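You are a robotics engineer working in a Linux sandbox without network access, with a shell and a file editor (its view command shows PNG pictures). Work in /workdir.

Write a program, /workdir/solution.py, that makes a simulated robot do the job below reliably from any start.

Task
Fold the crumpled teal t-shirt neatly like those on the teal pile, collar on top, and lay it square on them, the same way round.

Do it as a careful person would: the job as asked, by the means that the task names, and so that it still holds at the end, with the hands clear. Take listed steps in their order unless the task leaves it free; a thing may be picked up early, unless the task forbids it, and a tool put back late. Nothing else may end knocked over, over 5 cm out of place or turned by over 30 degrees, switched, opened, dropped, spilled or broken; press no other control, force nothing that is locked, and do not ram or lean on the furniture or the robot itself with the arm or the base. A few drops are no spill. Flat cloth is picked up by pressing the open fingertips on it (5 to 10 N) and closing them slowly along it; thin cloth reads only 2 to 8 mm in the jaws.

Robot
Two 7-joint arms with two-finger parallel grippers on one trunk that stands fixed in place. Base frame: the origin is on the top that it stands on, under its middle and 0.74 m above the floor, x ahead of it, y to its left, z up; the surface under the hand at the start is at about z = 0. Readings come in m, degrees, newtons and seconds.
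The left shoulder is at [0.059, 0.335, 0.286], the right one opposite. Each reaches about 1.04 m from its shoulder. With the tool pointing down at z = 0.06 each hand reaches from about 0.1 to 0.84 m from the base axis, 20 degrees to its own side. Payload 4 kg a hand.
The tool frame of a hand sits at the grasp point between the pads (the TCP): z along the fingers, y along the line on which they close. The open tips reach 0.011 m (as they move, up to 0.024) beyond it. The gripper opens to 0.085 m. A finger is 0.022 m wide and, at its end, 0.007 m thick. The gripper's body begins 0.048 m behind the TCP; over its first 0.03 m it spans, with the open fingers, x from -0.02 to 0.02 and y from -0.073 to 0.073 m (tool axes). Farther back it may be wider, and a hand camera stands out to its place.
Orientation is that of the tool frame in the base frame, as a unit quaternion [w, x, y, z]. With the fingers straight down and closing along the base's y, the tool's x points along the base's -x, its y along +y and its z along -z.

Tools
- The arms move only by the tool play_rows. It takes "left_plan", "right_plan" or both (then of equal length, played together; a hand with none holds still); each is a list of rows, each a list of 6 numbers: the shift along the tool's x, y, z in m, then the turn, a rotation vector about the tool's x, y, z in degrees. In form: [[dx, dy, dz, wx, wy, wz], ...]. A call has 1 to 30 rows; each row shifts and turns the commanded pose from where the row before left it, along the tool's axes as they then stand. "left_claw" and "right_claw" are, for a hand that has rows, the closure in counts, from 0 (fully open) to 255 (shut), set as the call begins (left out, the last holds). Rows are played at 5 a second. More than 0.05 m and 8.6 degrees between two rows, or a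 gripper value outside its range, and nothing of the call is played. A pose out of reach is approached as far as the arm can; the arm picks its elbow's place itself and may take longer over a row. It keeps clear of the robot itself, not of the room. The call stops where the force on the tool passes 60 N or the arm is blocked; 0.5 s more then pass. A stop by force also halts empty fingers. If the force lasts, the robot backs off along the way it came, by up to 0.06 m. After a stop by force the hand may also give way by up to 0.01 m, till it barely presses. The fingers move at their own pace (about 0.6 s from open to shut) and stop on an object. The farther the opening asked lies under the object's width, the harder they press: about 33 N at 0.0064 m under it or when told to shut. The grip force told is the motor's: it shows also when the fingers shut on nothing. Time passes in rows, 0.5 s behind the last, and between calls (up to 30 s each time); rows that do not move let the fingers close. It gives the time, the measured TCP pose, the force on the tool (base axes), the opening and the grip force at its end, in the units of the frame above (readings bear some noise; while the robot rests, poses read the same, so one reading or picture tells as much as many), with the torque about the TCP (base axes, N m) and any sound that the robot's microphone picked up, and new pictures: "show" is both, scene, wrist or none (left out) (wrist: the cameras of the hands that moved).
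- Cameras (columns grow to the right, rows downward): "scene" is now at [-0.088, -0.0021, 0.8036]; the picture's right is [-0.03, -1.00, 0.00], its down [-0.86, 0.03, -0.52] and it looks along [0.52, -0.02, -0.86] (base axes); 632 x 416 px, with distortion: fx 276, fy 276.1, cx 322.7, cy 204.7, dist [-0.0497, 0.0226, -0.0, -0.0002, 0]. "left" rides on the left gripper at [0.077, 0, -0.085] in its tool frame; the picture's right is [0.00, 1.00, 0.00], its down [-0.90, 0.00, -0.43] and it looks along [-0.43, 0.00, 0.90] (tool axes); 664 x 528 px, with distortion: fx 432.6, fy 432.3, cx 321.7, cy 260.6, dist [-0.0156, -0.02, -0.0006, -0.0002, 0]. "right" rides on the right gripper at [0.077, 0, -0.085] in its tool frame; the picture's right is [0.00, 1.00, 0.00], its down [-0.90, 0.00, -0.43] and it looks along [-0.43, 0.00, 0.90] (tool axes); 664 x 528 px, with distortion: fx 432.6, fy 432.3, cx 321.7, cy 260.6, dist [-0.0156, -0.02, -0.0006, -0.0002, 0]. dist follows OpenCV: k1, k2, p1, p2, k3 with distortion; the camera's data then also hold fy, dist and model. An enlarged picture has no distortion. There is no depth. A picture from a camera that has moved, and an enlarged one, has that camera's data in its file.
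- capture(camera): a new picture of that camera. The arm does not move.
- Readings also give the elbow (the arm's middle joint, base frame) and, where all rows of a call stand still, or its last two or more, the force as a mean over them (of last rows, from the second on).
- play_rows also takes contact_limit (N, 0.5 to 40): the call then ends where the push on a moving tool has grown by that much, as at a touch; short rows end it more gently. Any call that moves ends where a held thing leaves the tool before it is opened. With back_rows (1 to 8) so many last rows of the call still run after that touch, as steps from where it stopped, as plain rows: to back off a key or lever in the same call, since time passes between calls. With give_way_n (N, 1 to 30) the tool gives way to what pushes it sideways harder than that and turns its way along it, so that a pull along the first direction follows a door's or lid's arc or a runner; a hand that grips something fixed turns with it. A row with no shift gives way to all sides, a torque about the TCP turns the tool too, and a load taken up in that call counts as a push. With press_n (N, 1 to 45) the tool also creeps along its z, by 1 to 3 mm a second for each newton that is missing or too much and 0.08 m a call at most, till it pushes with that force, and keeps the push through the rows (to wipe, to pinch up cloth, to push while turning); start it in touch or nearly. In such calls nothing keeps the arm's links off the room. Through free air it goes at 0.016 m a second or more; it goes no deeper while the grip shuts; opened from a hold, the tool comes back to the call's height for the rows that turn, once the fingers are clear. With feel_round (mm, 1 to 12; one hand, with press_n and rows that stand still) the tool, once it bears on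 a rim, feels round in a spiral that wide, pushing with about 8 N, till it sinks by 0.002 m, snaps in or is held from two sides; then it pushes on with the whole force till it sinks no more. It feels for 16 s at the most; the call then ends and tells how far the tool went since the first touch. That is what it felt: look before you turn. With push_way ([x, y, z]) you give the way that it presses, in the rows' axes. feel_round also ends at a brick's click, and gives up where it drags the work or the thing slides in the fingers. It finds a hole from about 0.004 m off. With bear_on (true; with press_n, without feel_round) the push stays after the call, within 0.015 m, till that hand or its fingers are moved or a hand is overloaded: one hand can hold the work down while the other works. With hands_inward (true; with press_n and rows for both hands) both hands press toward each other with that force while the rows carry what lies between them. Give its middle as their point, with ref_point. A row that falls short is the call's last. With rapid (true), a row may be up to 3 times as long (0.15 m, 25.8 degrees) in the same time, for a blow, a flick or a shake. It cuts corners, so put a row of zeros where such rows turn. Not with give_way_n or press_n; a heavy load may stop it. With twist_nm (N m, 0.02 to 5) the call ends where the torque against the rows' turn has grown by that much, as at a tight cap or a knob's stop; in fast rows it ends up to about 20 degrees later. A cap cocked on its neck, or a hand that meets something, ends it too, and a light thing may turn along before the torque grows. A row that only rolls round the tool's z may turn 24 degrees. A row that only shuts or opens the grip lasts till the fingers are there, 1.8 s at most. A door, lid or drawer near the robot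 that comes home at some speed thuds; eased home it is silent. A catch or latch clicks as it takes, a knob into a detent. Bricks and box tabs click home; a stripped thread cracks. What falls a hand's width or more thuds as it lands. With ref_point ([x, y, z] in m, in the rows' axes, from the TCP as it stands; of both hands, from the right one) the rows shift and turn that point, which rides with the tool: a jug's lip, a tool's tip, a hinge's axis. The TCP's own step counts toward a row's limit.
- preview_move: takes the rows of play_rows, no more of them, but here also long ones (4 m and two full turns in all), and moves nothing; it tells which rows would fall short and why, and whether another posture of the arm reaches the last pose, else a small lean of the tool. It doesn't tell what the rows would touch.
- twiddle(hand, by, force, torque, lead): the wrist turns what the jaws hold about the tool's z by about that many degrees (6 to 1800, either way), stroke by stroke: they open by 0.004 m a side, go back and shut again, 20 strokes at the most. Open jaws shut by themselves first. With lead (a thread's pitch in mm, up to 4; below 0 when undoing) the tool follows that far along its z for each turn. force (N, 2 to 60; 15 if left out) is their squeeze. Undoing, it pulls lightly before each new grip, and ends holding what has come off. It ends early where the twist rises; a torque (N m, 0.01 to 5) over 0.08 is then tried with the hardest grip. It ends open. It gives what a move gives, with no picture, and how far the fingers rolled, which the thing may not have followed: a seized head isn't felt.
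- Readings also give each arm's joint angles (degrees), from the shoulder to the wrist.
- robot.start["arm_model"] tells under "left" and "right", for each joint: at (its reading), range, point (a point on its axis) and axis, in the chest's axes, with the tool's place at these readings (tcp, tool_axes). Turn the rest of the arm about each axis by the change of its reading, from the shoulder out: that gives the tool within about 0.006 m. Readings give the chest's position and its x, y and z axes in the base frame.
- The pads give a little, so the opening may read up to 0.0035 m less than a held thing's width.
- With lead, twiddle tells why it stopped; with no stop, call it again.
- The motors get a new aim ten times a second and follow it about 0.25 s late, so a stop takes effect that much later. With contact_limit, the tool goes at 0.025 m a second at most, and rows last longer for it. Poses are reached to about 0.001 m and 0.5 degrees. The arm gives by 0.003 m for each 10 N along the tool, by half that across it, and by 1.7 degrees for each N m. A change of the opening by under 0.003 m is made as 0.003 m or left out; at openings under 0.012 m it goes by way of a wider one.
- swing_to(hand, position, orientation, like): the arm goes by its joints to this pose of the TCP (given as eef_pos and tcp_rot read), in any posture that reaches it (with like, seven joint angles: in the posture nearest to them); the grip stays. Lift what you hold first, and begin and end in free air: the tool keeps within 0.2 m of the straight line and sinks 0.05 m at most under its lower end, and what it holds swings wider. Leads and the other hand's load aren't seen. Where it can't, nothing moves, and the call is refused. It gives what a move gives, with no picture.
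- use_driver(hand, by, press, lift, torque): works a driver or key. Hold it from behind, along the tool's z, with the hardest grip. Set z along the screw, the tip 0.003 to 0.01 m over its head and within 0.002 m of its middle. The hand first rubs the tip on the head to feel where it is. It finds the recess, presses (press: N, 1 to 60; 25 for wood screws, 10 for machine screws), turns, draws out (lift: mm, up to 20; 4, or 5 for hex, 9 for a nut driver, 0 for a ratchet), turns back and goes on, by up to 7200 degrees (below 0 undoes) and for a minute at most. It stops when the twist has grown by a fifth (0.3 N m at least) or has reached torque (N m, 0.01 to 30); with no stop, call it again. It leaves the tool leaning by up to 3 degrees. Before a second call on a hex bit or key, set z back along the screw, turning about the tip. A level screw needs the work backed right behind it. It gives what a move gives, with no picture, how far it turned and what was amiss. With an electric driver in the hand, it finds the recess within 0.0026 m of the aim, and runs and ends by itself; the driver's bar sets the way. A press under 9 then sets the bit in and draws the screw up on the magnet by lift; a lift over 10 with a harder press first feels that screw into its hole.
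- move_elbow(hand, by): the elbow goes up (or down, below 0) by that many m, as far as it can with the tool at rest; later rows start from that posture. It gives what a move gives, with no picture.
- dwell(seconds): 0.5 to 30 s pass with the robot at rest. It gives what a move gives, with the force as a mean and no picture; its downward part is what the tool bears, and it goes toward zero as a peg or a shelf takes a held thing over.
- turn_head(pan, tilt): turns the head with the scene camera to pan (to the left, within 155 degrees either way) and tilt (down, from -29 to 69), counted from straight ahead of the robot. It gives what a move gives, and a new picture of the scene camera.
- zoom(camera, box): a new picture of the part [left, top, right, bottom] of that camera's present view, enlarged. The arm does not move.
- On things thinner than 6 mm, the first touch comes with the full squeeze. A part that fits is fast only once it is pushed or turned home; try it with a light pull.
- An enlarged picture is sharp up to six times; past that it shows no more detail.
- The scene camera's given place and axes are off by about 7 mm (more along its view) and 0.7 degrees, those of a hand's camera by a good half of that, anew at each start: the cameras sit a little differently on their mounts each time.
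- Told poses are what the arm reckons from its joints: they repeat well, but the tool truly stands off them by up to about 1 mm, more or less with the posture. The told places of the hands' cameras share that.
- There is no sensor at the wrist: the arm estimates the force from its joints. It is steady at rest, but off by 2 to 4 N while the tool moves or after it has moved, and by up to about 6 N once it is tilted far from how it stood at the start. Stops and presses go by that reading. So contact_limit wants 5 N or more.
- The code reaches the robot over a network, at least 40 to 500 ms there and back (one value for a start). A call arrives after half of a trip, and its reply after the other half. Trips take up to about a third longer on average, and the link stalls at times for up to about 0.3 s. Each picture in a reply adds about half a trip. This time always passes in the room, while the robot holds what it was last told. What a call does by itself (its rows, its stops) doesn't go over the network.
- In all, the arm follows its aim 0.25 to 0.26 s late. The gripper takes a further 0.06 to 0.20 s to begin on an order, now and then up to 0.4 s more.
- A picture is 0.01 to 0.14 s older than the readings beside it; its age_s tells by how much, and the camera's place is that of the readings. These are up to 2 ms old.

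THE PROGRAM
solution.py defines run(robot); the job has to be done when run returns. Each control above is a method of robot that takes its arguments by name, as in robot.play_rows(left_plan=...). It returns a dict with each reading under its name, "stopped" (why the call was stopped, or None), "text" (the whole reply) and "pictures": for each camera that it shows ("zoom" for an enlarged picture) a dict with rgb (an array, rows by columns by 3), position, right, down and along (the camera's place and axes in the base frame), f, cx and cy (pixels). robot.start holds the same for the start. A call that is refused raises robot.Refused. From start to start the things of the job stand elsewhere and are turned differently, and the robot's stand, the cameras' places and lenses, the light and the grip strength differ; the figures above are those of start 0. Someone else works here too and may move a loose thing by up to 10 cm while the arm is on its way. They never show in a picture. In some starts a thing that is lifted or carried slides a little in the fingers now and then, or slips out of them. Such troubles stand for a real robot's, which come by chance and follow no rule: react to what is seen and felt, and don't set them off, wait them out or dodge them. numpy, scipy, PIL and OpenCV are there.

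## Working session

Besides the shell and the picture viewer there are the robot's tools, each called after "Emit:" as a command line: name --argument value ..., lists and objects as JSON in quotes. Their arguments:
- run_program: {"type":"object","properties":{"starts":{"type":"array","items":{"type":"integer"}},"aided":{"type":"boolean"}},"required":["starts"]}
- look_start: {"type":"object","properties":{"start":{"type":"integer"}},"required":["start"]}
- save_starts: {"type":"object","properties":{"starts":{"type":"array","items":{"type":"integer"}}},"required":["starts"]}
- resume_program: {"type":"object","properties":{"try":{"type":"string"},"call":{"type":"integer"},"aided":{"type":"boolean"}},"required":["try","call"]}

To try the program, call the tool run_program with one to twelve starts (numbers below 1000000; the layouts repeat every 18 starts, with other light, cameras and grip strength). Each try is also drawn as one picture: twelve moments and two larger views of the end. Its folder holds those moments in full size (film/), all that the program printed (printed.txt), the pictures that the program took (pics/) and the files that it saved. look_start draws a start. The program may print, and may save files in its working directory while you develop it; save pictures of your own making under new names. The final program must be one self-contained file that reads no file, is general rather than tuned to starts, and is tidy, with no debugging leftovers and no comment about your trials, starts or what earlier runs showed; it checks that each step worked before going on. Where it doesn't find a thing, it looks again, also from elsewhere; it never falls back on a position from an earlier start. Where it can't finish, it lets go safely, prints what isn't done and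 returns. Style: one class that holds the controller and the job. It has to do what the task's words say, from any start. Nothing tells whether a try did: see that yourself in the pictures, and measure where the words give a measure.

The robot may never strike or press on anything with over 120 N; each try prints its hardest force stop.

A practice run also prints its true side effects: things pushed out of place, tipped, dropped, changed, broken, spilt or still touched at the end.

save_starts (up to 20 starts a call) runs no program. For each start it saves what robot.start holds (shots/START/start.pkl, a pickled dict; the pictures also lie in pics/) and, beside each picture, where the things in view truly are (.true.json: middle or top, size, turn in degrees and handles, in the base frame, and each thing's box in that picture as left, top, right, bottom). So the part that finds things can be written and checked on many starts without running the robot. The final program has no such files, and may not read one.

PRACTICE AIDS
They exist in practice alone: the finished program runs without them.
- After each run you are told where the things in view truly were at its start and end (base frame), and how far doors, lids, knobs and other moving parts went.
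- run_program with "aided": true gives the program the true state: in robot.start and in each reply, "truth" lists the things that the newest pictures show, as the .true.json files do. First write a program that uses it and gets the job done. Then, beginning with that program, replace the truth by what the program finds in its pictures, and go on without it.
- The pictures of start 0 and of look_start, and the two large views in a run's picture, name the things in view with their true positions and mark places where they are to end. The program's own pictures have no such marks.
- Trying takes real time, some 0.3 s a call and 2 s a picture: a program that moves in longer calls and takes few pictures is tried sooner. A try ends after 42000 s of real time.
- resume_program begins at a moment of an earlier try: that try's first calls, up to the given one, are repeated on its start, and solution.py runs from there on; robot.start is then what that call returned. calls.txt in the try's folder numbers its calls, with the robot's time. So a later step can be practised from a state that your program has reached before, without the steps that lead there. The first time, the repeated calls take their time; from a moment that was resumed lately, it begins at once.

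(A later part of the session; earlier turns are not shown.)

```bash
cd /workdir; cat src/p2_shape* src/p3_arm*
```

```text
# ---------------------------------------------------------------- cloth in a top view

def print_mask(image):
    """The red of the print on a shirt's front."""
    red, _, bright = hues(image)
    return (red > 0.72) & (image[..., 0] > 110) & (bright > 15)


def shows_print(image):
    """Whether a picture of hanging cloth shows the print, which glare may pale, in the midst of teal."""
    red, yellow, bright = hues(image)
    teal = (red < -0.1) & (yellow > -0.17) & (yellow < 0.3) & (bright > 12)
    inside = ndimage.binary_fill_holes(ndimage.binary_closing(teal, iterations=3))
    return (inside & (red > 0.45) & (red - yellow > 0.35)).sum() > 0.001 * teal.size


def cloth_patches(image, least=0.008):
    """Masks of the teal things in a top view that cover at least that area, the largest first."""
    red, yellow, bright = hues(image)
    teal = morph((red < -0.14) & (yellow > -0.17) & (yellow < 0.3) & (bright > 12), cv2.MORPH_OPEN, 0.0015)
    cloth = teal | (morph(print_mask(image), cv2.MORPH_DILATE, 0.004) & morph(teal, cv2.MORPH_CLOSE, 0.025))
    labels, count = ndimage.label(morph(cloth, cv2.MORPH_CLOSE, 0.003))
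    areas = np.bincount(labels.ravel(), minlength=count + 1)[1:] * CELL ** 2
    return [ndimage.binary_fill_holes(labels == k + 1) for k in np.argsort(-areas) if areas[k] > least]


def outline(mask):
    """The edge of a mask as evenly spaced points, counterclockwise."""
    contour = max(cv2.findContours(mask.astype(np.uint8), cv2.RETR_EXTERNAL, cv2.CHAIN_APPROX_NONE)[0], key=len)
    points = ndimage.gaussian_filter1d(cell_points(contour[:, 0, ::-1]), 1.5, axis=0, mode='wrap')
    if (left_of(points) * np.roll(points, -1, 0)).sum() < 0:
        points = points[::-1]
    closed = np.vstack([points, points[:1]])
    along = np.r_[0, np.cumsum(distance(closed[1:], closed[:-1]))]
    even = np.arange(0, along[-1], EDGE_STEP)
    return np.stack([np.interp(even, along, closed[:, k]) for k in (0, 1)], 1)


def shape_of(mask, image):
    cells = np.argwhere(mask)
    marks = cell_points(np.argwhere(print_mask(image) & mask))
    return SimpleNamespace(mask=mask, image=image, edge=outline(mask), centre=cell_points(cells.mean(0)),
                           area=len(cells) * CELL ** 2, marks=marks, printed=len(marks) * CELL ** 2)


def corners(edge, scale=0.03, least=42.0):
    """The outward corners of an outline, in order: index, point, turn and the way into the cloth."""
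    span = int(scale / EDGE_STEP)
    behind, ahead = unit(edge - np.roll(edge, span, 0)), unit(np.roll(edge, -span, 0) - edge)
    turn = wrapped(bearing(ahead) - bearing(behind))
    peaks = (turn >= ndimage.maximum_filter1d(turn, 2 * span - 1, mode='wrap')) & (turn > least)
    return [SimpleNamespace(index=k, point=edge[k], turn=turn[k], inward=unit(ahead[k] - behind[k]))
            for k in np.flatnonzero(peaks)]


def hems_of(edge):
    """The pairs of corners of an outline that may be those of the hem, the likeliest first."""
    hems, run = [], int(0.09 / EDGE_STEP)
    for first, second in itertools.permutations(corners(edge), 2):
        width = distance(first.point, second.point)
        steps = (second.index - first.index) % len(edge)
        if steps * EDGE_STEP > 1.25 * width:
            continue
        inward = left_of(unit(second.point - first.point))
        sag = abs((edge[(first.index + np.arange(steps)) % len(edge)] - first.point) @ inward).max()
        sides = edge[np.array([first.index - run, second.index + run]) % len(edge)] - [first.point, second.point]
        skew = abs(wrapped(bearing(sides) - bearing(inward))).max()
        flaws = np.array([sag / 0.032, skew / 35, abs(width - HEM_WIDTH) / 0.042])
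        if flaws.max() < 1 and flaws.sum() < 2.2 and np.linalg.norm(sides, axis=1).min() > 0.076:
            hems.append((flaws.sum(), np.array([first.point, second.point])))
    return [points for _, points in sorted(hems, key=lambda hem: hem[0])]


def straight_run(edge, index, way):
    """How far, and in what direction, an outline goes on straight from an index, forward (1) or back (-1)."""
    points = edge[(index + way * np.arange(3, 100)) % len(edge)]
    steps = points - points[0]
    count = next((n for n in range(8, len(steps)) if abs(steps[:n] @ left_of(unit(steps[n]))).max() > 0.005), -1)
    return distance(points[count], edge[index]), unit(steps[count - 4])


def cuffs_of(edge):
    """The middles of the cuffs that an outline may show, each with the way into its sleeve; the likeliest first."""
    cuffs = []
    for corner in corners(edge, least=60):
        runs = [straight_run(edge, corner.index, way) for way in (1, -1)]
        (width, across), (length, inward) = sorted(runs, key=lambda run: run[0])
        flaws = np.array([abs(width - CUFF_WIDTH) / 0.025, abs(across @ inward) / 0.2, (0.16 - length) / 0.075])
        if flaws.max() < 1:
            cuffs.append((np.maximum(flaws, 0).sum(), corner.point + width / 2 * across, inward))
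    return [cuff[1:] for cuff in sorted(cuffs, key=lambda cuff: cuff[0])]


def slanted_hems_of(edge):
    """The corners that may be the hem's where the shirt lies doubled over its diagonal: the apex and the nearer end."""
    first = edge[distance(edge, edge.mean(0)).argmax()]
    ends = np.array([first, edge[distance(edge, first).argmax()]])
    across = left_of(unit(ends[1] - ends[0]))
    apex = max([first] + [corner.point for corner in corners(edge)], key=lambda point: abs((point - first) @ across))
    pair = np.array([apex, ends[distance(ends, apex).argmin()]])
    if abs((apex - first) @ across) < 0.12 or not 0.22 < distance(*pair) < 0.34:
        return []
    return [pair if left_of(pair[1] - pair[0]) @ (edge.mean(0) - apex) > 0 else pair[::-1]]


def clear_of_print(shape, hem):
    """Whether the print, if it shows, lies as far from the line through these corners as it should from the hem."""
    return shape.printed < 0.0001 or abs((shape.marks.mean(0) - hem[0]) @ left_of(unit(hem[1] - hem[0]))) > 0.13


def tips_of(shape):
    """The corners of a shape, first those that end the largest lobes and lie farthest out."""
    bulk = morph(morph(shape.mask, cv2.MORPH_OPEN, 0.06), cv2.MORPH_DILATE, 0.003)
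    lobes = ndimage.label(shape.mask & ~bulk)[0]
    sizes = CELL * np.sqrt(np.r_[0, np.bincount(lobes.ravel())[1:]])
    return sorted(corners(shape.edge, least=25), reverse=True, key=lambda tip: (
        distance(tip.point, shape.centre) + 3 * sizes[sample(lobes, tip.point + 0.003 * tip.inward)]))


def squared_up(shape, angle):
    """A frame for a shape whose long sides run at roughly this angle.

    Its origin is the middle of the near end (the hem or the fold); edge is the outline in that frame.
    """
    ways = bearing(np.roll(shape.edge, -10, 0) - np.roll(shape.edge, 10, 0))
    for spread in (30, 12, 8):
        off = wrapped(2 * (ways - angle)) / 2
        sides = [off[(abs(off) < spread) & (np.sign(heading(ways) @ heading(angle)) == sign)] for sign in (1, -1)]
        angle += np.mean([np.median(side) for side in sides if len(side) > 10] or [0])
    axes = np.array([heading(angle), left_of(heading(angle))])
    edge = shape.edge @ axes.T
    near = np.percentile(edge[:, 0], 8)
    band = edge[(edge[:, 0] > near + 0.04) & (edge[:, 0] < near + 0.14), 1]
    sides = [np.median(band[sign * (band - band.mean()) > 0]) for sign in (1, -1)]
    middle, width = np.mean(sides), sides[0] - sides[1]
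    near = np.median(edge[(abs(edge[:, 1] - middle) < 0.4 * width) & (edge[:, 0] < near + 0.06), 0])
    edge = edge - [near, middle]
    return SimpleNamespace(origin=np.array([near, middle]) @ axes, angle=angle, edge=edge, width=width,
                           length=edge[:, 0].max(), shape=shape)


def profile(frame, way, offsets):
    """How far a frame's outline reaches in a way along one of its axes, at these offsets along the other."""
    near = abs(frame.edge @ np.abs(way)[::-1] - np.asarray(offsets)[..., None]) < EDGE_STEP
    return np.where(near, frame.edge @ way, -1).max(-1)


def flank(frame, side):
    """Points along the left (1) or right (-1) side of a frame's outline: how far along and how far out."""
    along = np.arange(0.004, frame.length - 0.03, EDGE_STEP)
    return along, profile(frame, (0, side), along)


def side_grips(frame, side):
    """Where to take a side of a flat shirt, at its hem and at its sleeve: how far along and how far out."""
    along, out = flank(frame, side)
    hem = along[(out > frame.width / 2 - 0.012).argmax()] + 0.011
    out = ndimage.uniform_filter1d(out, 9)
    sleeve = along[np.where(along > 0.2, out + 0.15 * along, -1).argmax()]
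    return [(at, np.interp(at, along, out)) for at in (hem, sleeve)]


def near_end(frame, offsets):
    """How far along a frame its near end lies at these offsets to the left."""
    return -np.median(profile(frame, (-1, 0), np.add.outer(offsets, [-0.006, 0, 0.006])), -1)


def neck_in(frame):
    """How far the neck lies to the left in a frame, and by how much the outline there departs from a collar's."""
    across, offsets = np.arange(-0.14, 0.14, EDGE_STEP), np.linspace(-0.064, 0.064, 65)
    collar = np.where(abs(offsets) < 0.05, -0.018 * (1 - (offsets / 0.05) ** 2), -0.4 * (abs(offsets) - 0.05))
    windows = np.lib.stride_tricks.sliding_window_view(profile(frame, (1, 0), across), len(offsets))
    misfit = (windows - collar).std(1)
    return across[misfit.argmin() + len(offsets) // 2], misfit.min()


def collar_in(image, origin, angle, length):
    """How far to the left in a frame the dark seam of a collar lies that faces up near the frame's far end."""
    shade = cv2.GaussianBlur(np.log(image[..., 1:].sum(-1, dtype=np.float32) + 4), (0, 0), 0.7)
    lines = np.minimum(cv2.morphologyEx(shade, cv2.MORPH_BLACKHAT, disc(0.004)), 0.08)
    lines = np.sqrt(cv2.GaussianBlur(lines, (0, 0), 1.5))
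    share = np.linspace(-1, 1, 41)
    seam = np.c_[0.046 * abs(share) ** 2.2, 0.058 * share]
    places = grid(length + np.arange(-0.11, -0.03, CELL), np.arange(-0.05, 0.05, CELL))
    on, beside = (sample(lines, spot(places[:, None] + arc, origin, angle)) for arc in (seam, 1.15 * seam - [0.012, 0]))
    return places[(on - beside).mean(1).argmax(), 1]


def box_round(edge):
    """The centre, length, width and lengthwise angle of the smallest rectangle round an outline."""
    points = cv2.boxPoints(cv2.minAreaRect(edge.astype(np.float32))).astype(float)
    short, long = sorted([points[1] - points[0], points[2] - points[1]], key=np.linalg.norm)
    return points.mean(0), np.linalg.norm(long), np.linalg.norm(short), bearing(long)


def crossing(rays):
    """The point that lies closest to these (origin, point) rays."""
    across = [np.eye(3) - np.outer(unit(point - origin), unit(point - origin)) for origin, point in rays]
    offsets = [projection @ origin for projection, (origin, _) in zip(across, rays)]
    return np.linalg.lstsq(np.vstack(across), np.concatenate(offsets), rcond=None)[0]


def ring(centre, radius):
    return centre + radius * heading(np.arange(0, 360, 15))


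def filled(points):
    """A mask of the convex area round these points."""
    mask = np.zeros(SHAPE, np.uint8)
    cv2.fillConvexPoly(mask, cv2.convexHull(point_cells(points)[:, ::-1].astype(np.int32)), 1)
    return mask > 0


# ---------------------------------------------------------------- arms

def corner_drop(poses):
    """How far a corner of the fingertips hangs below their middle as the hand leans."""
    return 0.011 * np.sin(np.radians(np.linalg.norm(poses[..., 4:], axis=-1)))


def tool_axes(poses):
    """The tool's x, y and z axes, as columns, for any number of poses."""
    poses = np.asarray(poses, float)
    flat = poses.reshape(-1, 6)
    turn = Rotation.from_rotvec(np.radians(flat[:, 3:4] - 180) * [0, 0, 1])
    lean = Rotation.from_rotvec(at_height(-left_of(np.radians(flat[:, 4:])), 0.0))
    return ((lean * turn).as_matrix() * [-1, 1, -1]).reshape(poses.shape[:-1] + (3, 3))


def read_pose(reply, hand, near):
    """The measured pose of a hand, with the azimuth that is closest to near."""
    axes = Rotation.from_quat(np.roll(reply[f'{hand}_tcp_rot'], -1)).as_matrix()
    lean = np.degrees(np.arccos(np.clip(-axes[2, 2], -1, 1))) * unit(axes[:2, 2])
    level = tool_axes([0, 0, 0, 0, *lean])
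    azimuth = np.degrees(np.arctan2(-axes[:, 0] @ level[:, 1], axes[:, 0] @ level[:, 0]))
    return np.r_[reply[f'{hand}_eef_pos'] + TIP * axes[:, 2], near + wrapped(azimuth - near), lean]


def rows_between(poses):
    """The rows of play_rows that lead through these poses."""
    axes = tool_axes(poses)
    tcp = np.asarray(poses)[:, :3] - TIP * axes[..., 2]
    shifts = np.einsum('nij,ni->nj', axes[:-1], np.diff(tcp, axis=0))
    turns = Rotation.from_matrix(np.einsum('nij,nik->njk', axes[:-1], axes[1:])).as_rotvec(degrees=True)
    return np.hstack([shifts, turns]).tolist()


def gap(first, second):
    """The least free distance between two sets of balls."""
    (a, a_radii), (b, b_radii) = first, second
    squares = (a * a).sum(-1)[..., :, None] + (b * b).sum(-1)[..., None, :] - 2 * a @ np.swapaxes(b, -1, -2)
    return (np.sqrt(np.maximum(squares, 0)) - a_radii[:, None] - b_radii).min((-1, -2))


def arm_balls(poses, axes, elbow, shoulder, space):
    """The balls round an arm, and their margins (m) to the trunk, the table, the walls and the pile."""
    wrist = poses[..., :3] - HAND * axes[..., 2]
    links = [wrist + share * (elbow - wrist) for share in (0.25, 0.5, 0.75, 1.0)]
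    links += [elbow + share * (shoulder - elbow) for share in (0.25, 0.5, 0.75)]
    hand = poses[..., None, :3] + HAND_BALLS[:, :3] @ np.swapaxes(axes, -1, -2)
    centres = np.concatenate([hand, np.stack(links, -2)], -2)
    radii = np.r_[HAND_BALLS[:, 3], 0.05, 0.05, 0.055, 0.065, 0.055, 0.055, 0.055]
    margins = [gap((centres[..., :-3, :], radii[:-3]), (TRUNK_BALLS[:, :3], TRUNK_BALLS[:, 3])),
               (centres[..., 3:, 2] - radii[3:]).min(-1),
               (sample(space.walls, centres[..., :2]) - radii).min(-1) - 0.01,
               (np.maximum(sample(space.pile, centres[..., :2]) - 0.006, centres[..., 2] - space.top) - radii).min(-1)]
    return (centres, radii), margins


def posture(hand, poses, space):
    """The balls round an arm that comes to these poses from its parking place, and its margins (m) to all limits."""
    poses = np.asarray(poses, float)
    axes, shoulder = tool_axes(poses), SHOULDER[hand]
    wrist = poses[..., :3] - HAND * axes[..., 2]
    reach, way = distance(wrist, shoulder), unit(wrist - shoulder)
    outward, up = unit(way[..., :2]), unit([0, 0, 1] - way * way[..., 2:])
    span = np.clip(reach, 0.15, 0.73)[..., None]
    foot = (UPPER_ARM ** 2 - FOREARM ** 2 + span ** 2) / (2 * span)
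    # The elbow swivels to the side as the hand leans and turns.
    sideways = (poses[..., 4:] * left_of(outward)).sum(-1)
    swivel = -np.radians(0.65 * sideways + 0.14 * bearing(way) + 0.04 * poses[..., 3])
    out = np.cos(swivel)[..., None] * up + np.sin(swivel)[..., None] * at_height(left_of(outward), 0.0)
    elbow = shoulder + foot * way + np.sqrt(UPPER_ARM ** 2 - foot ** 2) * out
    forearm = np.einsum('...i,...ij->...j', unit(wrist - elbow), axes)
    bend = np.degrees(np.arccos(np.clip(forearm[..., 2], -1, 1)))
    twist = poses[..., 3] - bearing(way)
    twist += wrapped(bearing(forearm) - twist)
    swayed = np.min([sample(space.walls, elbow[..., :2] + sway * left_of(outward)) for sway in (0.05, -0.05)], 0)
    balls, margins = arm_balls(poses, axes, elbow, shoulder, space)
    margins += [0.722 - reach, reach - 0.245, 0.002 * (113 - bend), 0.002 * (168 - abs(twist)),
                0.5 * (((elbow - shoulder)[..., :2] * outward).sum(-1) + 0.06), 0.5 * (swayed - 0.06)]
    return balls, np.stack(margins, -1)


def joint_frames(model, angles):
    """The places and axes of an arm's joints, and its TCP and tool axes, at these joint angles."""
    turn, shift, places, axes = np.eye(3), CHEST, [], []
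    turns = Rotation.from_rotvec(np.radians(angles - model['at'])[:, None] * model['axis']).as_matrix()
    for point, axis, own in zip(model['point'], model['axis'], turns):
        places.append(shift + turn @ point)
        axes.append(turn @ axis)
        turn = turn @ own
        shift = places[-1] - turn @ point
    return np.array(places), np.array(axes), shift + turn @ model['tcp'], turn @ np.transpose(model['tool_axes'])


def followed(hand, poses, space, model, angles):
    """Like posture, for an arm that sets out with these joint angles and turns its joints as little as it can."""
    path, elbows, misses, wanted = [], [], [], tool_axes(poses)
    for pose, axes in zip(poses, wanted):
        for _ in range(4):
            places, pivots, tcp, tool = joint_frames(model, angles)
            miss = np.r_[pose[:3] - TIP * axes[:, 2] - tcp, 0.3 * Rotation.from_matrix(axes @ tool.T).as_rotvec()]
            if np.linalg.norm(miss) < 0.001:
                break
            slopes = np.vstack([np.cross(pivots, tcp - places).T, 0.3 * pivots.T])
            change = slopes.T @ np.linalg.solve(slopes @ slopes.T + 1e-4 * np.eye(6), miss)
            angles = angles + np.degrees(np.clip(change, -0.2, 0.2))
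        path.append(angles)
        elbows.append(places[3])
        misses.append(np.linalg.norm(miss))
    path, elbows, (lowest, highest) = np.array(path), np.array(elbows), np.transpose(model['range'])
    balls, margins = arm_balls(poses, wanted, elbows, SHOULDER[hand], space)
    margins += [0.002 * (np.minimum(path - lowest, highest - path).min(1) - 2), 0.006 - np.array(misses)]
    return balls, np.stack(margins, -1)


def uncrossed(poses):
    """How far the hands keep to their own sides: of each other, or one of the line along the other's arm."""
    sides = [poses['left'][..., 1] - poses['right'][..., 1]]
    for hand, other in (HANDS, HANDS[::-1]):
        along, to_other = (poses[name][..., :2] - SHOULDER[hand][:2] for name in (hand, other))
        sides.append(-SIDE[hand] * (left_of(unit(along)) * to_other).sum(-1))
    return np.max(sides, 0)


def eased(wanted, give, space, comfort):
    """Turns and leans the wanted poses of both hands as far as reach and clearance ask for.

    wanted and give hold an array for each hand. give tells, for each pose, the degrees of azimuth, of lean toward
    the camera's side and of lean across it that cost one point. Returns the poses, their cost and their least margin.
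    """
    def hardship(margins):
        return 4 * (np.maximum(1 - margins / comfort, 0) ** 2).sum(-1)

    def varied(hand, change):
        azimuth = wanted[hand][..., 3:4] + change[..., :1]
        side = heading(azimuth[..., 0])
        lean = wanted[hand][..., 4:] + change[..., 1:2] * side + change[..., 2:] * left_of(side)
        return np.concatenate([np.broadcast_to(wanted[hand][..., :3], change.shape), azimuth, lean], -1)

    changes = {hand: np.zeros(give[hand].shape) for hand in HANDS}
    poses = dict(wanted)
    steps = np.vstack([np.zeros(3), np.eye(3), -np.eye(3)]).reshape((7,) + (1,) * (give['left'].ndim - 1) + (3,))
    for size in (12, 12, 12, 8, 6, 3, 3):
        for hand, other in (HANDS, HANDS[::-1]):
            tried = changes[hand] + size * steps
            balls, margins = posture(hand, varied(hand, tried), space)
            apart = gap(balls, posture(other, poses[other], space)[0])[..., None]
            cost = hardship(margins) + hardship(apart) + ((tried / give[hand]) ** 2).sum(-1)
            changes[hand] = np.take_along_axis(tried, cost.argmin(0)[None, ..., None], 0)[0]
            poses[hand] = varied(hand, changes[hand])
    (left, left_margins), (right, right_margins) = (posture(hand, poses[hand], space) for hand in HANDS)
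    between = np.stack([gap(left, right), uncrossed(poses) - 0.03], -1)
    margins = np.concatenate([left_margins, right_margins, between], -1)
    cost = hardship(margins) + sum(((changes[hand] / give[hand]) ** 2).sum(-1) for hand in HANDS)
    return poses, cost, margins.min(-1)


def plans(choices, give, resting, space, comfort=COMFORTS[0], regrip=False, least=-0.006):
    """Feasible plans for these choices, the easiest first.

    A choice is (tracks by hand, extra cost); a hand without a track stays at its resting pose.
    With regrip a hand may take its track with the camera on either side.
    """
    options = []
    for number, (tracks, extra) in enumerate(choices):
        sides = []
        for hand, track in tracks.items():
            twist = track[:, 3] - bearing(track[:, :2] - SHOULDER[hand][:2])
            turns = sorted(np.arange(-720, 721, 180), key=lambda turn: abs(twist + turn).max())[:2] if regrip else [0]
            sides.append([track + [0, 0, 0, turn, 0, 0] for turn in turns])
        options += [(number, dict(zip(tracks, picked)), extra) for picked in itertools.product(*sides)]
    wanted, gives, rigid = {}, {}, np.full(np.shape(give), RIGID)
    for hand in HANDS:
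        at_rest = np.tile(resting[hand], (len(give), 1))
        wanted[hand] = np.array([tracks.get(hand, at_rest) for _, tracks, _ in options])
        gives[hand] = np.array([give if hand in tracks else rigid for _, tracks, _ in options], float)
    poses, cost, margin = eased(wanted, gives, space, comfort)
    found = []
    for k, (number, tracks, extra) in enumerate(options):
        turning = sum(abs(poses[hand][k, 0, 3] - resting[hand][3]) + abs(poses[hand][k, -1, 3]) for hand in tracks)
        if margin[k].min() > least:
            found.append(SimpleNamespace(tracks={hand: poses[hand][k] for hand in tracks}, choice=number,
                                         cost=cost[k].mean() + 0.3 * cost[k].max() + extra + turning / 900))
    return sorted(found, key=lambda plan: plan.cost)


def awkwardness(hand, poses, space):
    """A quick guess at how hard it is for a hand to bring its fingertips to these places."""
    points, z = poses[..., :2], poses[..., 2]
    radius = distance(points, SHOULDER[hand][:2])
    excess = [(0.28 - radius) / 0.06, (radius - 0.7 + 0.1 * z) / 0.05, (0.17 - distance(points, [0.01, 0])) / 0.03,
              (0.17 - distance(points, SHOULDER[hand][:2] * [1, -1])) / 0.03, (0.1 - points[..., 0]) / 0.05,
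              (0.13 - sample(space.walls, points)) / 0.03,
              np.minimum(0.065 - sample(space.pile, points), space.top + 0.02 - z) / 0.015]
    return (np.maximum(excess, 0) ** 2).sum(0)


# ---------------------------------------------------------------- tracks
# A track is the row of poses that one hand goes through. Most are laid out in a frame of the cloth, whose first
# axis runs from the held edge toward the cloth that trails it (from hem to collar), and then placed on the table.

def placed(tracks, origin, angle):
    """Tracks of a frame at this origin and angle, in the base frame."""
    tracks = np.asarray(tracks, float)
    points, leans = spot(tracks[..., :2], origin, angle), spot(tracks[..., 4:], 0, angle)
    return np.concatenate([points, tracks[..., 2:4] + [0, angle], leans], -1)


def either_way(tracks):
    """The ways to give one or two tracks to the hands."""
    return [dict(zip(hands, tracks)) for hands in itertools.permutations(HANDS, len(tracks))]


def fold_choices(tracks, origin, angle):
    """The choices for folding along tracks of a frame: by either hand, and at a cost with less lean."""
    tracks = placed(tracks, origin, angle)
    leans = ((1, 0), (0.3, 3)) if tracks[..., 4:].any() else ((1, 0),)
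    return [(way, cost) for share, cost in leans for way in either_way(tracks * [1, 1, 1, 1, share, share])]


def in_rows(start, ways, step):
    """The poses, one a row, that lead each hand from its start through its poses in ways."""
    legs = np.array([[start[hand], *way] for hand, way in ways.items()], float)
    rows = [legs[:, :0]]
    for begin, end in zip(legs.swapaxes(0, 1)[:-1], legs.swapaxes(0, 1)[1:]):
        lean = distance(end[:, 4:], begin[:, 4:])
        shift = distance(end[:, :3], begin[:, :3]) + TIP * np.radians(lean)
        turn = np.hypot(abs(end - begin)[:, 3] + 0.4 * lean, lean)
        count = int(np.ceil(max(shift.max() / step, turn.max() / ROW_TURN, 1) - 1e-6))
        rows.append(np.linspace(begin, end, count + 1, axis=1)[:, 1:])
    return dict(zip(ways, np.concatenate(rows, 1)))


def withdrawn(track):
    """The track with two more poses, which take the opened fingers out of the cloth and above it."""
    back = np.array(track[-1], float)
    back[:3] += [0, 0, 0.005] - 0.035 * tool_axes(back)[:, 2]
    return np.vstack([track, back, back * [1, 1, 1, 1, 0.4, 0.4] + [0, 0, 0.07, 0, 0, 0]])


def wiped(track, rise):
    """The track with two more poses, in which the opened fingers go on and brush the pinched edge flat."""
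    last, onward = np.array(track[-1], float), unit(np.subtract(track[-1][:2], track[0][:2]))
    return np.vstack([track, last + [*(0.045 * onward), rise, 0, 0, 0], last + [*(0.05 * onward), 0.07, 0, 0, 0]])


def lay_track(depth, offset, lean=0, low=0.009):
    """Lays hanging cloth down by drawing it over the table, to the frame's origin."""
    way = [(depth + 0.02, depth + 0.035, 0), (depth, depth, 0), (depth - 0.12, depth - 0.08, 0),
           (depth / 2 - 0.03, depth / 2, 0.3), (0.06, 0.08, 0.8), (0, low, 1)]
    return np.array([[along, offset, z, 0, share * lean, 0] for along, z, share in way])


def lay_tracks(depth, *offsets):
    return np.array([lay_track(depth, offset) for offset in offsets])


def touches(*points):
    """Tracks of one pose each, down on the table at these points."""
    return np.array([[[*point, 0, 0, 0, 0]] for point in points], float)


def fold_track(start, end, closing, lean, rise, low):
    """Carries the cloth at start over the fold line that lies about halfway to end."""
    start, end = np.asarray(start, float), np.asarray(end, float)
    back, height = unit(start - end), rise * distance(start, end) / 2
    way = [(0, 0, 0), (0.05, 0.2, 0), (0.25, 0.72, 0.1), (0.5, 1, 0.4), (0.75, 0.7, 0.8), (0.95, 0.2, 1), (1, 0, 1)]
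    return np.array([[*(start + share * (end - start)), low + up * height, closing + 90, *(leaning * lean * back)]
                     for share, up, leaning in way])


def side_by_side(middle, span):
    return {hand: middle + [0, SIDE[hand] * span / 2] for hand in HANDS}


def swing_tracks(start, end, heights, favoured=0):
    """Tracks that carry the line between the hands from the poses start to the places end, turning them with it.

    Of the two ways round they take the one that is nearer to the favoured turn.
    """
    lines = [poses['left'][:2] - poses['right'][:2] for poses in (start, end)]
    middles = [(poses['left'][:2] + poses['right'][:2]) / 2 for poses in (start, end)]
    turn = favoured + wrapped(bearing(lines[1]) - bearing(lines[0]) - favoured)
    spans, share = np.linalg.norm(lines, axis=1), np.linspace(0, 1, len(heights))[:, None]
    line = heading(bearing(lines[0]) + turn * share[:, 0]) * (spans[0] + share * (spans[1] - spans[0]))
    middle = middles[0] + share * (middles[1] - middles[0])
    return {hand: np.hstack([middle + SIDE[hand] * line / 2, np.c_[heights], start[hand][3] + turn * share, 0 * line])
            for hand in HANDS}


def lay_way(hanging, kind, place, side):
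    """The way to lay cloth from these poses at a place of this kind, with the left hand on that side of the place."""
    depth, lean, slack = (HEM_DEPTH, 25, -0.005) if kind == 'flat' else (SPREAD_DEPTH, 0, 0.012)
    offset = side * (distance(hanging['left'][:2], hanging['right'][:2]) - slack) / 2
    lays = {hand: placed(withdrawn(lay_track(depth, SIDE[hand] * offset, lean)), place.origin, place.angle)
            for hand in HANDS}
    heights = np.linspace(hanging['left'][2], depth + 0.04, 4)
    swing = swing_tracks(hanging, {hand: lays[hand][0] for hand in HANDS}, heights)
    for hand in HANDS:
        lays[hand][:, 3] = swing[hand][-1, 3]
    return SimpleNamespace(tracks={hand: np.vstack([swing[hand][1:-1], lays[hand]]) for hand in HANDS}, place=place,
                           turn=wrapped(place.angle - 90 + 90 * side),
                           middle=spot([depth / 2, 0], place.origin, place.angle))


def reaching_across(hand, track):
    """The track with the hand leaning round the front of the other arm where it reaches over to that arm's side."""
    track, beyond = np.array(track), -SIDE[hand] * track[:, 1] - 0.15
    track[:, 4] += np.clip(beyond / 0.1, 0, 1) * np.minimum(120 * (track[:, 0] - 0.32) - track[:, 4], 0)
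    track[:, 5] -= SIDE[hand] * 115 * np.maximum(beyond, 0)
    return track


def orbit(hand, start, end, count):
    """Poses from start to end, both left out, that go round the hand's shoulder."""
    ends = np.array([start, end], float)
    arms = ends[:, :2] - SHOULDER[hand][:2]
    ends[:, 0], ends[:, 1] = np.linalg.norm(arms, axis=1), bearing(arms)
    poses = np.linspace(*ends, count + 2)[1:-1]
    poses[:, :2] = SHOULDER[hand][:2] + np.maximum(poses[:, :1], 0.24) * heading(poses[:, 1])
    return poses
```

```bash
cd /workdir; sed -n 1,440p src/p4_class.py
```

```text
class ShirtFolder:
    """The controller and the job. A step that goes wrong raises RuntimeError; the job then lets go and looks again."""

    def __init__(self, robot):
        self.robot = robot
        self.reply = robot.start
        self.mounts = {name: np.zeros(6) for name in ('scene', *HANDS)}
        self.pose = {}
        for hand in HANDS:
            forearm = bearing(np.subtract(self.reply[f'{hand}_eef_pos'], self.reply[f'{hand}_elbow']))
            self.pose[hand] = read_pose(self.reply, hand, forearm - SIDE[hand] * self.joints(hand)[6])
        self.holding = set()
        # How far it is from each place to where a wall may stand and to the pile, and how high the pile is
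        self.space = SimpleNamespace(walls=np.ones(SHAPE), pile=np.ones(SHAPE), top=0.0)
        self.scene = self.seen = self.table = self.room = self.pile = self.hub = self.expected = self.places = None
        self.place = self.collar_angle = None       # known from the time that the shirt has been laid out flat
        self.folding = self.on_pile = False
        self.roughness = np.inf                     # that of the last flat lay since the shirt was drawn out
        self.draws = self.lays = self.flat_lays = self.setbacks = 0

    # ------------------------------------------------------------ moving

    @property
    def width(self):
        """The width to fold the shirt to; it spreads a little as it is laid on the pile."""
        return self.pile.width - 0.013

    @property
    def length(self):
        """The length to fold the shirt to; it too grows a little."""
        return self.pile.length - 0.01

    @property
    def grips(self):
        """How far left of its middle the hands take an end of the shirt once its sides are folded."""
        return np.array([1, -1]) * (self.width / 2 - 0.02)

    def joints(self, hand):
        return np.array(self.reply[f'{hand}_joint angles'])

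    def move(self, ways, step=0.048, opening=None, **options):
        """Plays the rows that lead each hand through its poses; with a contact_limit a touch ends them."""
        if opening is not None:
            options.update({f'{hand}_claw': round(255 * (1 - opening / FULL_OPENING)) for hand in ways})
        ahead = in_rows(self.pose, ways, step)
        shortfalls = 0
        while shortfalls < 4 and (count := min(30, len(next(iter(ahead.values()))))):
            rows = {f'{hand}_plan': rows_between([self.pose[hand], *poses[:count]]) for hand, poses in ahead.items()}
            self.reply = self.robot.play_rows(**rows, **options)
            if not self.reply['stopped'] and 'out of reach' not in self.reply['text']:
                self.pose.update({hand: poses[count - 1] for hand, poses in ahead.items()})
                ahead = {hand: poses[count:] for hand, poses in ahead.items()}
                continue
            self.read_poses(ways)
            if self.reply['stopped']:
                if 'contact_limit' in options:
                    return
                raise RuntimeError(self.reply['stopped'])
            shortfalls += 1
            scale = [1, 1, 1, 0.002, 0.002, 0.002]
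            off = sum(distance(poses[:count] * scale, self.pose[hand] * scale) for hand, poses in ahead.items())
            rest = {hand: poses[off.argmin() + 1 + shortfalls:] for hand, poses in ahead.items()}
            ahead = in_rows(self.pose, rest, step)
        if max(distance(self.pose[hand][:3], way[-1][:3]) for hand, way in ways.items()) > 0.025:
            raise RuntimeError('a hand fell short of its pose')

    def read_poses(self, hands):
        self.pose.update({hand: read_pose(self.reply, hand, self.pose[hand][3]) for hand in hands})

    def set_jaws(self, hands, opening):
        self.move({hand: [self.pose[hand]] for hand in hands}, opening=opening)

    def is_clear(self, legs, least):
        """Whether the arms keep this margin, or the one that they have now, in going these ways one after the other."""
        poses = {hand: self.pose[hand][None] for hand in HANDS}
        for ways in legs:
            rows = in_rows({hand: poses[hand][-1] for hand in ways}, ways, 0.04)
            count = len(next(iter(rows.values())))
            poses = {hand: np.vstack([poses[hand], rows.get(hand, poses[hand][[-1] * count])]) for hand in HANDS}
        models = self.robot.start['arm_model']
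        arms = [followed(hand, poses[hand], self.space, models[hand], self.joints(hand)) for hand in HANDS]
        balls, margins = zip(*arms)
        margins = np.column_stack([*margins, gap(*balls) - 0.004])
        return (margins > np.minimum(least, margins[0] - 0.002)).all()

    def candidates(self, choices, give, leasts=LEAST_MARGINS, tries=None, **options):
        """Pairs of a plan for these choices and a margin to try it with, in order; a tight margin adds to the cost."""
        for comfort in COMFORTS:
            found = plans(choices, give, self.pose, self.space, comfort, **options)[:tries]
            yield from sorted(itertools.product(found, leasts), key=lambda pair: pair[0].cost - 3000 * pair[1])

    def first_clear(self, choices, give, trouble, **options):
        """The easiest plan for these choices that the arms can follow from where they are."""
        for plan, least in self.candidates(choices, give, **options):
            if self.is_clear([plan.tracks], least):
                return plan
        raise RuntimeError(trouble)

    def route(self, goals, least, then=()):
        """Legs that take empty hands to their goals, together or in turn; None if they or the ways then are blocked."""
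        orders = [[list(goals)]]
        if len(goals) > 1:
            orders += [[[hand] for hand in order] for order in itertools.permutations(goals)]
        for order in orders:
            at, legs = dict(self.pose), []
            for hands in order:
                arches = {hand: orbit(hand, at[hand], goals[hand], 6) for hand in hands}
                for arch in arches.values():
                    arch[:, 2] = np.maximum(arch[:, 2], 0.12)
                arches = plans([(arches, 0)], [CARRYING] * 6, at, self.space, least=-np.inf)[0].tracks
                legs.append({hand: [*arches[hand], goals[hand]] for hand in hands})
                at.update({hand: goals[hand] for hand in hands})
            if self.is_clear(legs, least):
                return legs if not then or self.is_clear([*legs, *then], least) else None
        return None

    def go(self, goals, opening=None):
        """Takes empty hands to their goals; False if there is no clear way."""
        legs = next(filter(None, (self.route(goals, least) for least in LEAST_MARGINS)), [])
        for leg in legs:
            self.move(leg, opening=opening)
        return bool(legs)

    def approach(self, choices, give, leasts=LEAST_MARGINS, tries=8):
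        """The easiest plan for these choices that has a clear way, with the legs that lead above its start; or None."""
        above = [0, 0, 0.07, 0, 0, 0]
        choices = [({hand: np.vstack([track[0] + above, track]) for hand, track in tracks.items()}, extra)
                   for tracks, extra in choices]
        for plan, least in self.candidates(choices, [give[0], *give], leasts, tries, regrip=True):
            legs = self.route({hand: track[0] for hand, track in plan.tracks.items()}, least, then=[plan.tracks])
            if legs:
                tracks = {hand: track[1:] for hand, track in plan.tracks.items()}
                return SimpleNamespace(legs=legs, tracks=tracks, choice=plan.choice, cost=plan.cost)
        return None

    def park(self):
        """Takes the empty hands out of the scene camera's view of the work, with their elbows up."""
        goals = {hand: PARK[hand] + [0, 0, 0, np.clip(self.pose[hand][3], -100, 100), 0, 0]
                 for hand in HANDS if hand not in self.holding}
        away = {hand: goal for hand, goal in goals.items() if distance(self.pose[hand][:3], goal[:3]) > 0.01}
        if away and self.go(away):
            self.read_poses(away)
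        for hand, goal in goals.items():
            if distance(self.pose[hand][:3], goal[:3]) > 0.01 or abs(self.joints(hand)[2]) > 15:
                axes = tool_axes(goal)
                self.reply = self.robot.swing_to(hand=hand, position=(goal[:3] - TIP * axes[:, 2]).tolist(),
                                                 orientation=np.roll(Rotation.from_matrix(axes).as_quat(), 1).tolist(),
                                                 like=[-4, 0, 0, 98, 0, 82, float(-SIDE[hand] * goal[3])])
                self.pose[hand] = read_pose(self.reply, hand, goal[3])

    def let_go(self):
        """Lowers what the hands hold onto the table, opens them and parks them."""
        hands = list(self.holding)
        if hands:
            if max(self.pose[hand][2] for hand in hands) > 0.09:
                with contextlib.suppress(RuntimeError):
                    self.lower(hands)
            self.set_jaws(hands, 0.05)
            self.holding.clear()
        low = {hand: [pose + [0, 0, 0.12 - pose[2], 0, 0, 0]] for hand, pose in self.pose.items() if pose[2] < 0.1}
        if low:
            self.move(low)
        self.park()

    def lower(self, hands):
        """Brings these hands down over the middle of the free table, or as near to it as they get."""
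        over = self.hub - np.mean([self.pose[hand][:2] for hand in hands], 0)

        def track(pose, share):
            return np.array([[*(pose[:2] + share * over), z, pose[3], 0, 0] for z in (max(pose[2], 0.2), 0.07)])

        choices = [({hand: track(self.pose[hand], share) for hand in hands}, 30 * (1 - share))
                   for share in (1, 0.6, 0.3, 0)]
        self.move(self.first_clear(choices, [DANGLING] * 2, 'the hands cannot come down', least=-0.02).tracks)

    # ------------------------------------------------------------ holding cloth

    def pinch(self, plan, opening, shape, layers=2, base=0.0):
        """Pinches the cloth at the start of a plan's tracks."""
        if not plan:
            raise RuntimeError('the hands cannot reach the cloth there')
        for leg in plan.legs:
            self.move(leg, opening=opening)
        if shape and self.setbacks < 3 and self.has_moved(shape):
            raise RuntimeError('the shirt has been moved')
        ways = {}
        for hand, track in plan.tracks.items():
            low = base - 0.0043 + 0.7 * LAYER * layers + corner_drop(track[0])
            ways[hand] = [np.r_[track[0, :2], low + above, track[0, 3:]] for above in (0.025, 0.006, 0)]
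        self.move(ways)
        self.holding |= set(ways)
        self.set_jaws(ways, 0)
        self.check_hold()

    def check_hold(self):
        if any(self.reply[f'{hand}_opening'] < 0.0009 for hand in self.holding):
            raise RuntimeError('a hand has no cloth')

    def carry(self, tracks, step=0.045):
        self.move(tracks, step)
        self.check_hold()

    def set_down(self, tracks, opening, step=0.045):
        """Carries the cloth along withdrawn tracks, lets go of it and parks."""
        tracks = {hand: track + np.outer(corner_drop(track), [0, 0, 1, 0, 0, 0]) for hand, track in tracks.items()}
        self.carry({hand: track[:-2] for hand, track in tracks.items()}, step)
        self.set_jaws(tracks, opening)
        self.holding.clear()
        self.move({hand: track[-2:] for hand, track in tracks.items()}, 0.02)
        self.park()

    # ------------------------------------------------------------ looking

    def capture(self, camera):
        return remounted(self.robot.capture(camera=camera)['pictures'][camera], self.mounts[camera])

    def aim_head(self, pan):
        self.reply = self.robot.turn_head(pan=pan, tilt=62)
        self.scene = self.reply['pictures']['scene']

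    def zoom(self, points):
        """An enlarged scene picture that shows these points."""
        pixels = project(self.scene, points)
        size = np.array(self.scene['rgb'].shape[1::-1]) - 1
        box = np.r_[np.clip(pixels.min(0), 0, size - 40), np.clip(pixels.max(0), 40, size)]
        picture = self.robot.zoom(camera='scene', box=[int(value) for value in box])['pictures']['zoom']
        return remounted(picture, self.mounts['scene'])

    def zoom_round(self, centre, radius):
        return self.zoom(at_height(ring(centre, radius), 0.0))

    def look_down(self, point, angle=None):
        """A picture from a hand's camera straight above this point; with an angle, its long side runs that way."""
        choices = []
        for hand, turn in itertools.product(HANDS, range(-150, 180, 30)):
            azimuth = bearing(point - SHOULDER[hand][:2]) + turn
            pose = np.r_[point, 0.47, azimuth, 17 * heading(azimuth)]
            pose[:3] -= tool_axes(pose) @ [0.077, 0, -0.085 - TIP]
            if angle is None or abs(heading(azimuth) @ heading(angle)) < 0.4:
                choices.append(({hand: pose[None]}, 0))
        for plan in plans(choices, [(RIGID, 4, 4)], self.pose, self.space):
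            (hand, track), = plan.tracks.items()
            if self.go({hand: track[0]}, FULL_OPENING):
                return self.capture(hand)
        raise RuntimeError('no camera gets above that place')

    def other_views(self):
        """Pictures of the table from further places, for a thing that has not been found."""
        for pan in (45, -45):
            self.aim_head(pan)
            picture = self.capture('scene')
            self.aim_head(0)
            yield picture
        for point in ([0.3, 0.55], [0.3, -0.55], [0.3, 0.15], [0.3, -0.15]):
            if sample(self.table, point) > 0:
                picture = self.look_down(np.array(point))
                self.park()
                yield picture

    def shapes_in(self, picture, z, least=0.008, beside_pile=False):
        """The teal things that a picture shows on the table, taken to lie at height z; the largest first."""
        image = top_view(picture, z)
        unseen = morph(image.max(-1) == 0, cv2.MORPH_DILATE, 0.005)
        if beside_pile:
            rays = np.vstack([at_height(self.pile.corners, top) for top in (0, self.pile.top)]) - picture['position']
            hidden = picture['position'] + rays * (z - picture['position'][2]) / rays[:, 2:]
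            image[morph(filled(hidden[:, :2]), cv2.MORPH_DILATE, 0.012)] = 0
        masks = [mask for mask in cloth_patches(image, least) if np.median(self.table[mask]) > 0]
        shapes = [shape_of(mask, image) for mask in masks]
        for shape in shapes:
            shape.z, shape.whole = z, not (shape.mask & unseen).any()
        return shapes

    def find_shirt(self):
        """The shirt's shape on the table; the smaller it is, the higher its edges are taken to lie."""
        def pictures():
            yield self.zoom_round(self.expected, 0.33)
            yield self.zoom_round(self.hub, 0.7)
            yield from self.other_views()

        for picture in pictures():
            for shirt in self.shapes_in(picture, 0.004, beside_pile=True)[:1]:
                if not shirt.whole or picture['f'] < 450:
                    picture = self.zoom_round(shirt.centre, 0.38)
                height = np.clip(0.0005 / shirt.area, 0.004, 0.012)
                shirt = (self.shapes_in(picture, height, beside_pile=True) or [shirt])[0]
                self.expected = shirt.centre
                return shirt
        raise RuntimeError('the shirt is nowhere in sight')

    def seen_from_above(self, frame):
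        """The frame of a folded shirt, measured from straight above, where its thickness does not distort it."""
        picture = self.look_down(frame.shape.centre, frame.angle)
        self.park()
        for shape in self.shapes_in(picture, frame.shape.z, beside_pile=True)[:1]:
            if shape.whole and 0.82 < shape.area / frame.shape.area < 1.1:
                return SimpleNamespace(**{**vars(squared_up(shape, frame.angle)), 'shape': frame.shape})
        return frame

    def has_moved(self, shape):
        """Whether cloth now shows where the picture of this shape had none."""
        now = self.shapes_in(self.zoom_round(shape.centre, 0.33), shape.z, 0.002, beside_pile=True)
        before = np.any([shape.mask, shape.image.max(-1) == 0, *cloth_patches(shape.image, 0.0005)], 0)
        before = morph(before, cv2.MORPH_DILATE, 0.006)
        return sum((other.mask & ~before).sum() for other in now) * CELL ** 2 > 0.0007

    def pile_has_moved(self):
        """Whether the pile's print lies elsewhere, or bare table shows where the pile stood."""
        picture, stood = self.zoom_round(self.pile.centre, 0.3), filled(self.pile.corners)
        marks = cell_points(np.argwhere(print_mask(top_view(picture, self.pile.top)) & stood))
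        if len(marks) * CELL ** 2 > 0.7 * self.pile.printed and distance(marks.mean(0), self.pile.mark) > 0.016:
            return True
        return wood_mask(top_view(picture, self.pile.top / 2))[stood].mean() > 0.1

    # ------------------------------------------------------------ getting to know the table

    def calibrate(self):
        """Finds how the cameras sit on their mounts, from views of the table's grain; returns those views."""
        views = []
        first = {hand: np.sign(self.pose[hand][3]) for hand in HANDS}
        for x, y, turn, lean in ((0.41, 0.24, 65, 0), (0.42, 0.22, 0, 15), (0.38, 0.25, -65, 0)):
            goals = {hand: np.array([x, y * SIDE[hand], 0.33, turn * first[hand], lean, 0]) for hand in HANDS}
            if not self.go(goals, FULL_OPENING):
                self.park()
                self.go(goals, FULL_OPENING)
            views += [(hand, self.capture(hand)) for hand in HANDS]
        self.park()
        views += [('scene', self.zoom_round([0.3, y], 0.3)) for y in (0.18, -0.18)]
        errors, agreeing = mount_errors(views[::-1])
        if agreeing < 20:
            print('The cameras could hardly be checked against each other.')
        self.mounts = errors
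        return [remounted(picture, errors[name]) for name, picture in views]

    def survey(self):
        """Checks the cameras and finds the table, the free space round it and the pile."""
        self.mounts = {name: np.zeros(6) for name in self.mounts}
        self.aim_head(0)
        views = self.calibrate()
        overview = self.capture('scene')
        image = top_view(overview)
        cloth = morph(np.any([np.zeros(SHAPE, bool), *cloth_patches(image, 0.002)], 0), cv2.MORPH_DILATE, 0.012)
        self.seen = largest_part(wood_mask(image) | cloth)
        self.table = depth_in(filled(cell_points(np.argwhere(self.seen)[::20])))
        unwalled = cell_points(np.argwhere(largest_part(self.seen | floor_mask(image, self.seen)))[::20])
        own = [ring(place[hand][:2], 0.17) for place in (SHOULDER, PARK) for hand in HANDS]
        self.space.walls = depth_in(filled(np.vstack([unwalled, *own])))
        self.find_pile([overview, *views])

    def find_pile(self, pictures):
        """Looks for the pile in these and further pictures, and plans the work beside it."""
        tried = []
        for picture in itertools.chain(pictures, self.other_views()):
            for shape in sorted(self.shapes_in(picture, 0.03, 0.002), key=lambda shape: -shape.printed):
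                if shape.printed > 0.0002 and all(distance(shape.centre, point) > 0.15 for point in tried):
                    tried.append(shape.centre)
                    if self.measure_pile(shape.centre):
                        self.park()
                        self.plan_places()
                        return
        raise RuntimeError('the pile is nowhere in sight')

    def measure_pile(self, guess):
        """Measures the pile near this point from above; False if what lies there is none."""
        top, rays = self.pile.top if self.pile else 0.04, []
        aside = 0.0 if self.pile else 0.07 * unit(self.pose['left'][:2] + self.pose['right'][:2] - 2 * guess)
        for _ in range(4):
            point = guess if rays else guess + aside
            picture = self.look_down(point)
            shapes = [shape for shape in self.shapes_in(picture, top - 0.008) if distance(shape.centre, guess) < 0.17]
            shape = max(shapes, key=lambda shape: shape.printed, default=None)
            if shape is None or shape.printed < 0.0003:
                return False
            rays.append((picture['position'], at_height(shape.marks.mean(0), shape.z)))
            guess = box_round(shape.edge)[0]
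            if distance(point, guess) < 0.03 and shape.whole:
                break
        if not self.pile and distance(rays[0][0], rays[-1][0]) > 0.04:
            top = np.clip(crossing([rays[0], rays[-1]])[2], 0.015, 0.12)
            shape = min(self.shapes_in(picture, top - 0.008), key=lambda shape: distance(shape.centre, guess))
        centre, length, width, angle = box_round(shape.edge)
        if shape.area < 0.86 * length * width or not 0.15 < length < 0.3:
            return False
        mark = shape.marks.mean(0)
        angle += 180 * ((mark - centre) @ heading(angle) > 0)
        corners = spot(np.array([[1, 1], [1, -1], [-1, -1], [-1, 1]]) * [length / 2, width / 2], centre, angle)
        self.pile = SimpleNamespace(centre=centre, length=length, width=width, angle=angle, top=top, mark=mark,
                                    origin=centre - length / 2 * heading(angle), corners=corners, printed=shape.printed)
        self.space.pile, self.space.top = -depth_in(filled(corners)), top + 0.004
        return True

    def plan_places(self):
        """Works out where on the free table each way of laying the shirt leaves the next steps within reach."""
        free = self.seen & ~morph(filled(self.pile.corners), cv2.MORPH_DILATE, 0.01)
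        for x, y, radius in ((0.06, 0.33, 0.06), (0.06, -0.33, 0.06), (0.0, 0.0, 0.05), (0.04, 0.0, 0.04)):
            free &= ~filled(ring([x, y], radius))
        self.room = depth_in(free)
        hanging = np.array([[[0, y, z, 0, 0, 0] for z in (0.1, 0.4)] for y in (0.2, -0.2)])
        self.hub = self.ranked_places(mirrored([-0.13, 0.1], [0.13, 0.1], [0, 0.22]), [hanging], [0])[0].origin
        self.expected = self.hub
        line = self.ranked_places(mirrored([0, 0.03], [0.25, 0.1], [0.44, 0.13], [0.48, 0.04]),
                                  [lay_tracks(LINE_DEPTH, 0), *(touches((0, 0), (0.43, y)) for y in (0.08, -0.08))])
        spread = self.ranked_places(mirrored([-0.06, 0], [-0.02, 0.24], [0.14, 0.18], [0.3, 0.16], [0.3, 0]),
                                    [lay_tracks(SPREAD_DEPTH, 0.21, -0.21), touches(*mirrored([0.28, 0.15])),
                                     touches(*mirrored([-0.03, 0.23]))])
        for place in spread:
            place.cost *= 3
        self.places = {'line': line, 'spread': spread, 'flat': self.flat_places()}

    def flat_places(self):
        """For each angle, places where the shirt can be laid flat, folded and piled; or else the likeliest one."""
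        sides, strict = {side: [(-0.02, 0.162), (0.315, 0.24)] for side in (1, -1)}, LEAST_MARGINS[:1]
        moves = [lay_tracks(HEM_DEPTH, 0.145, -0.145), self.hem_tracks([-0.03, -0.03], 0.2)]
        moves += [self.side_tracks(points, side, [self.width / 2] * 2) for side, points in sides.items()]
        moves += [tracks[:, :1] for tracks in moves[1:]]
        footprint = mirrored([-0.015, 0.16], [-0.015, 0.05], [0.12, 0.16], [0.23, 0.2], [0.3, 0.235], [0.38, 0.14],
                             [0.41, 0.05])
        ranked, places = self.ranked_places(footprint, moves, count=6), []
        for angle in list(dict.fromkeys(place.angle for place in ranked))[:16]:
            near, found = [place for place in ranked if place.angle == angle], []
            for place in near:
                if len(found) < 2 and self.can_lay_flat(place):
                    folding = self.folding_cost(place.origin, angle, (-0.025, 0.415), sides, strict)
                    if folding < UNREACHABLE:
                        place.cost += folding
                        found.append(place)
            if not found:
                hem = spot(mirrored([-0.02, 0.16]), near[0].origin, angle)
                near[0].cost += UNREACHABLE * (1 if self.approach(self.hem_lifts(None, hem), LIFTING, strict) else 3)
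            places += found or near[:1]
        return places

    def can_lay_flat(self, place):
        """Whether the arms can lay the shirt at this place when it hangs by its hem, with either side to the robot."""
        points = side_by_side(self.hub, 0.27)
        hanging = {hand: np.r_[points[hand], HEM_DEPTH + 0.05, 90, 0, 0] for hand in HANDS}
        ways = [lay_way(hanging, 'flat', place, side) for side in (1, -1)]
        choices = [({hand: np.vstack([hanging[hand], way.tracks[hand]]) for hand in HANDS}, 0) for way in ways]
        return bool(self.approach(choices, [CARRYING] + LAYING, LEAST_MARGINS[:1], 4))
```

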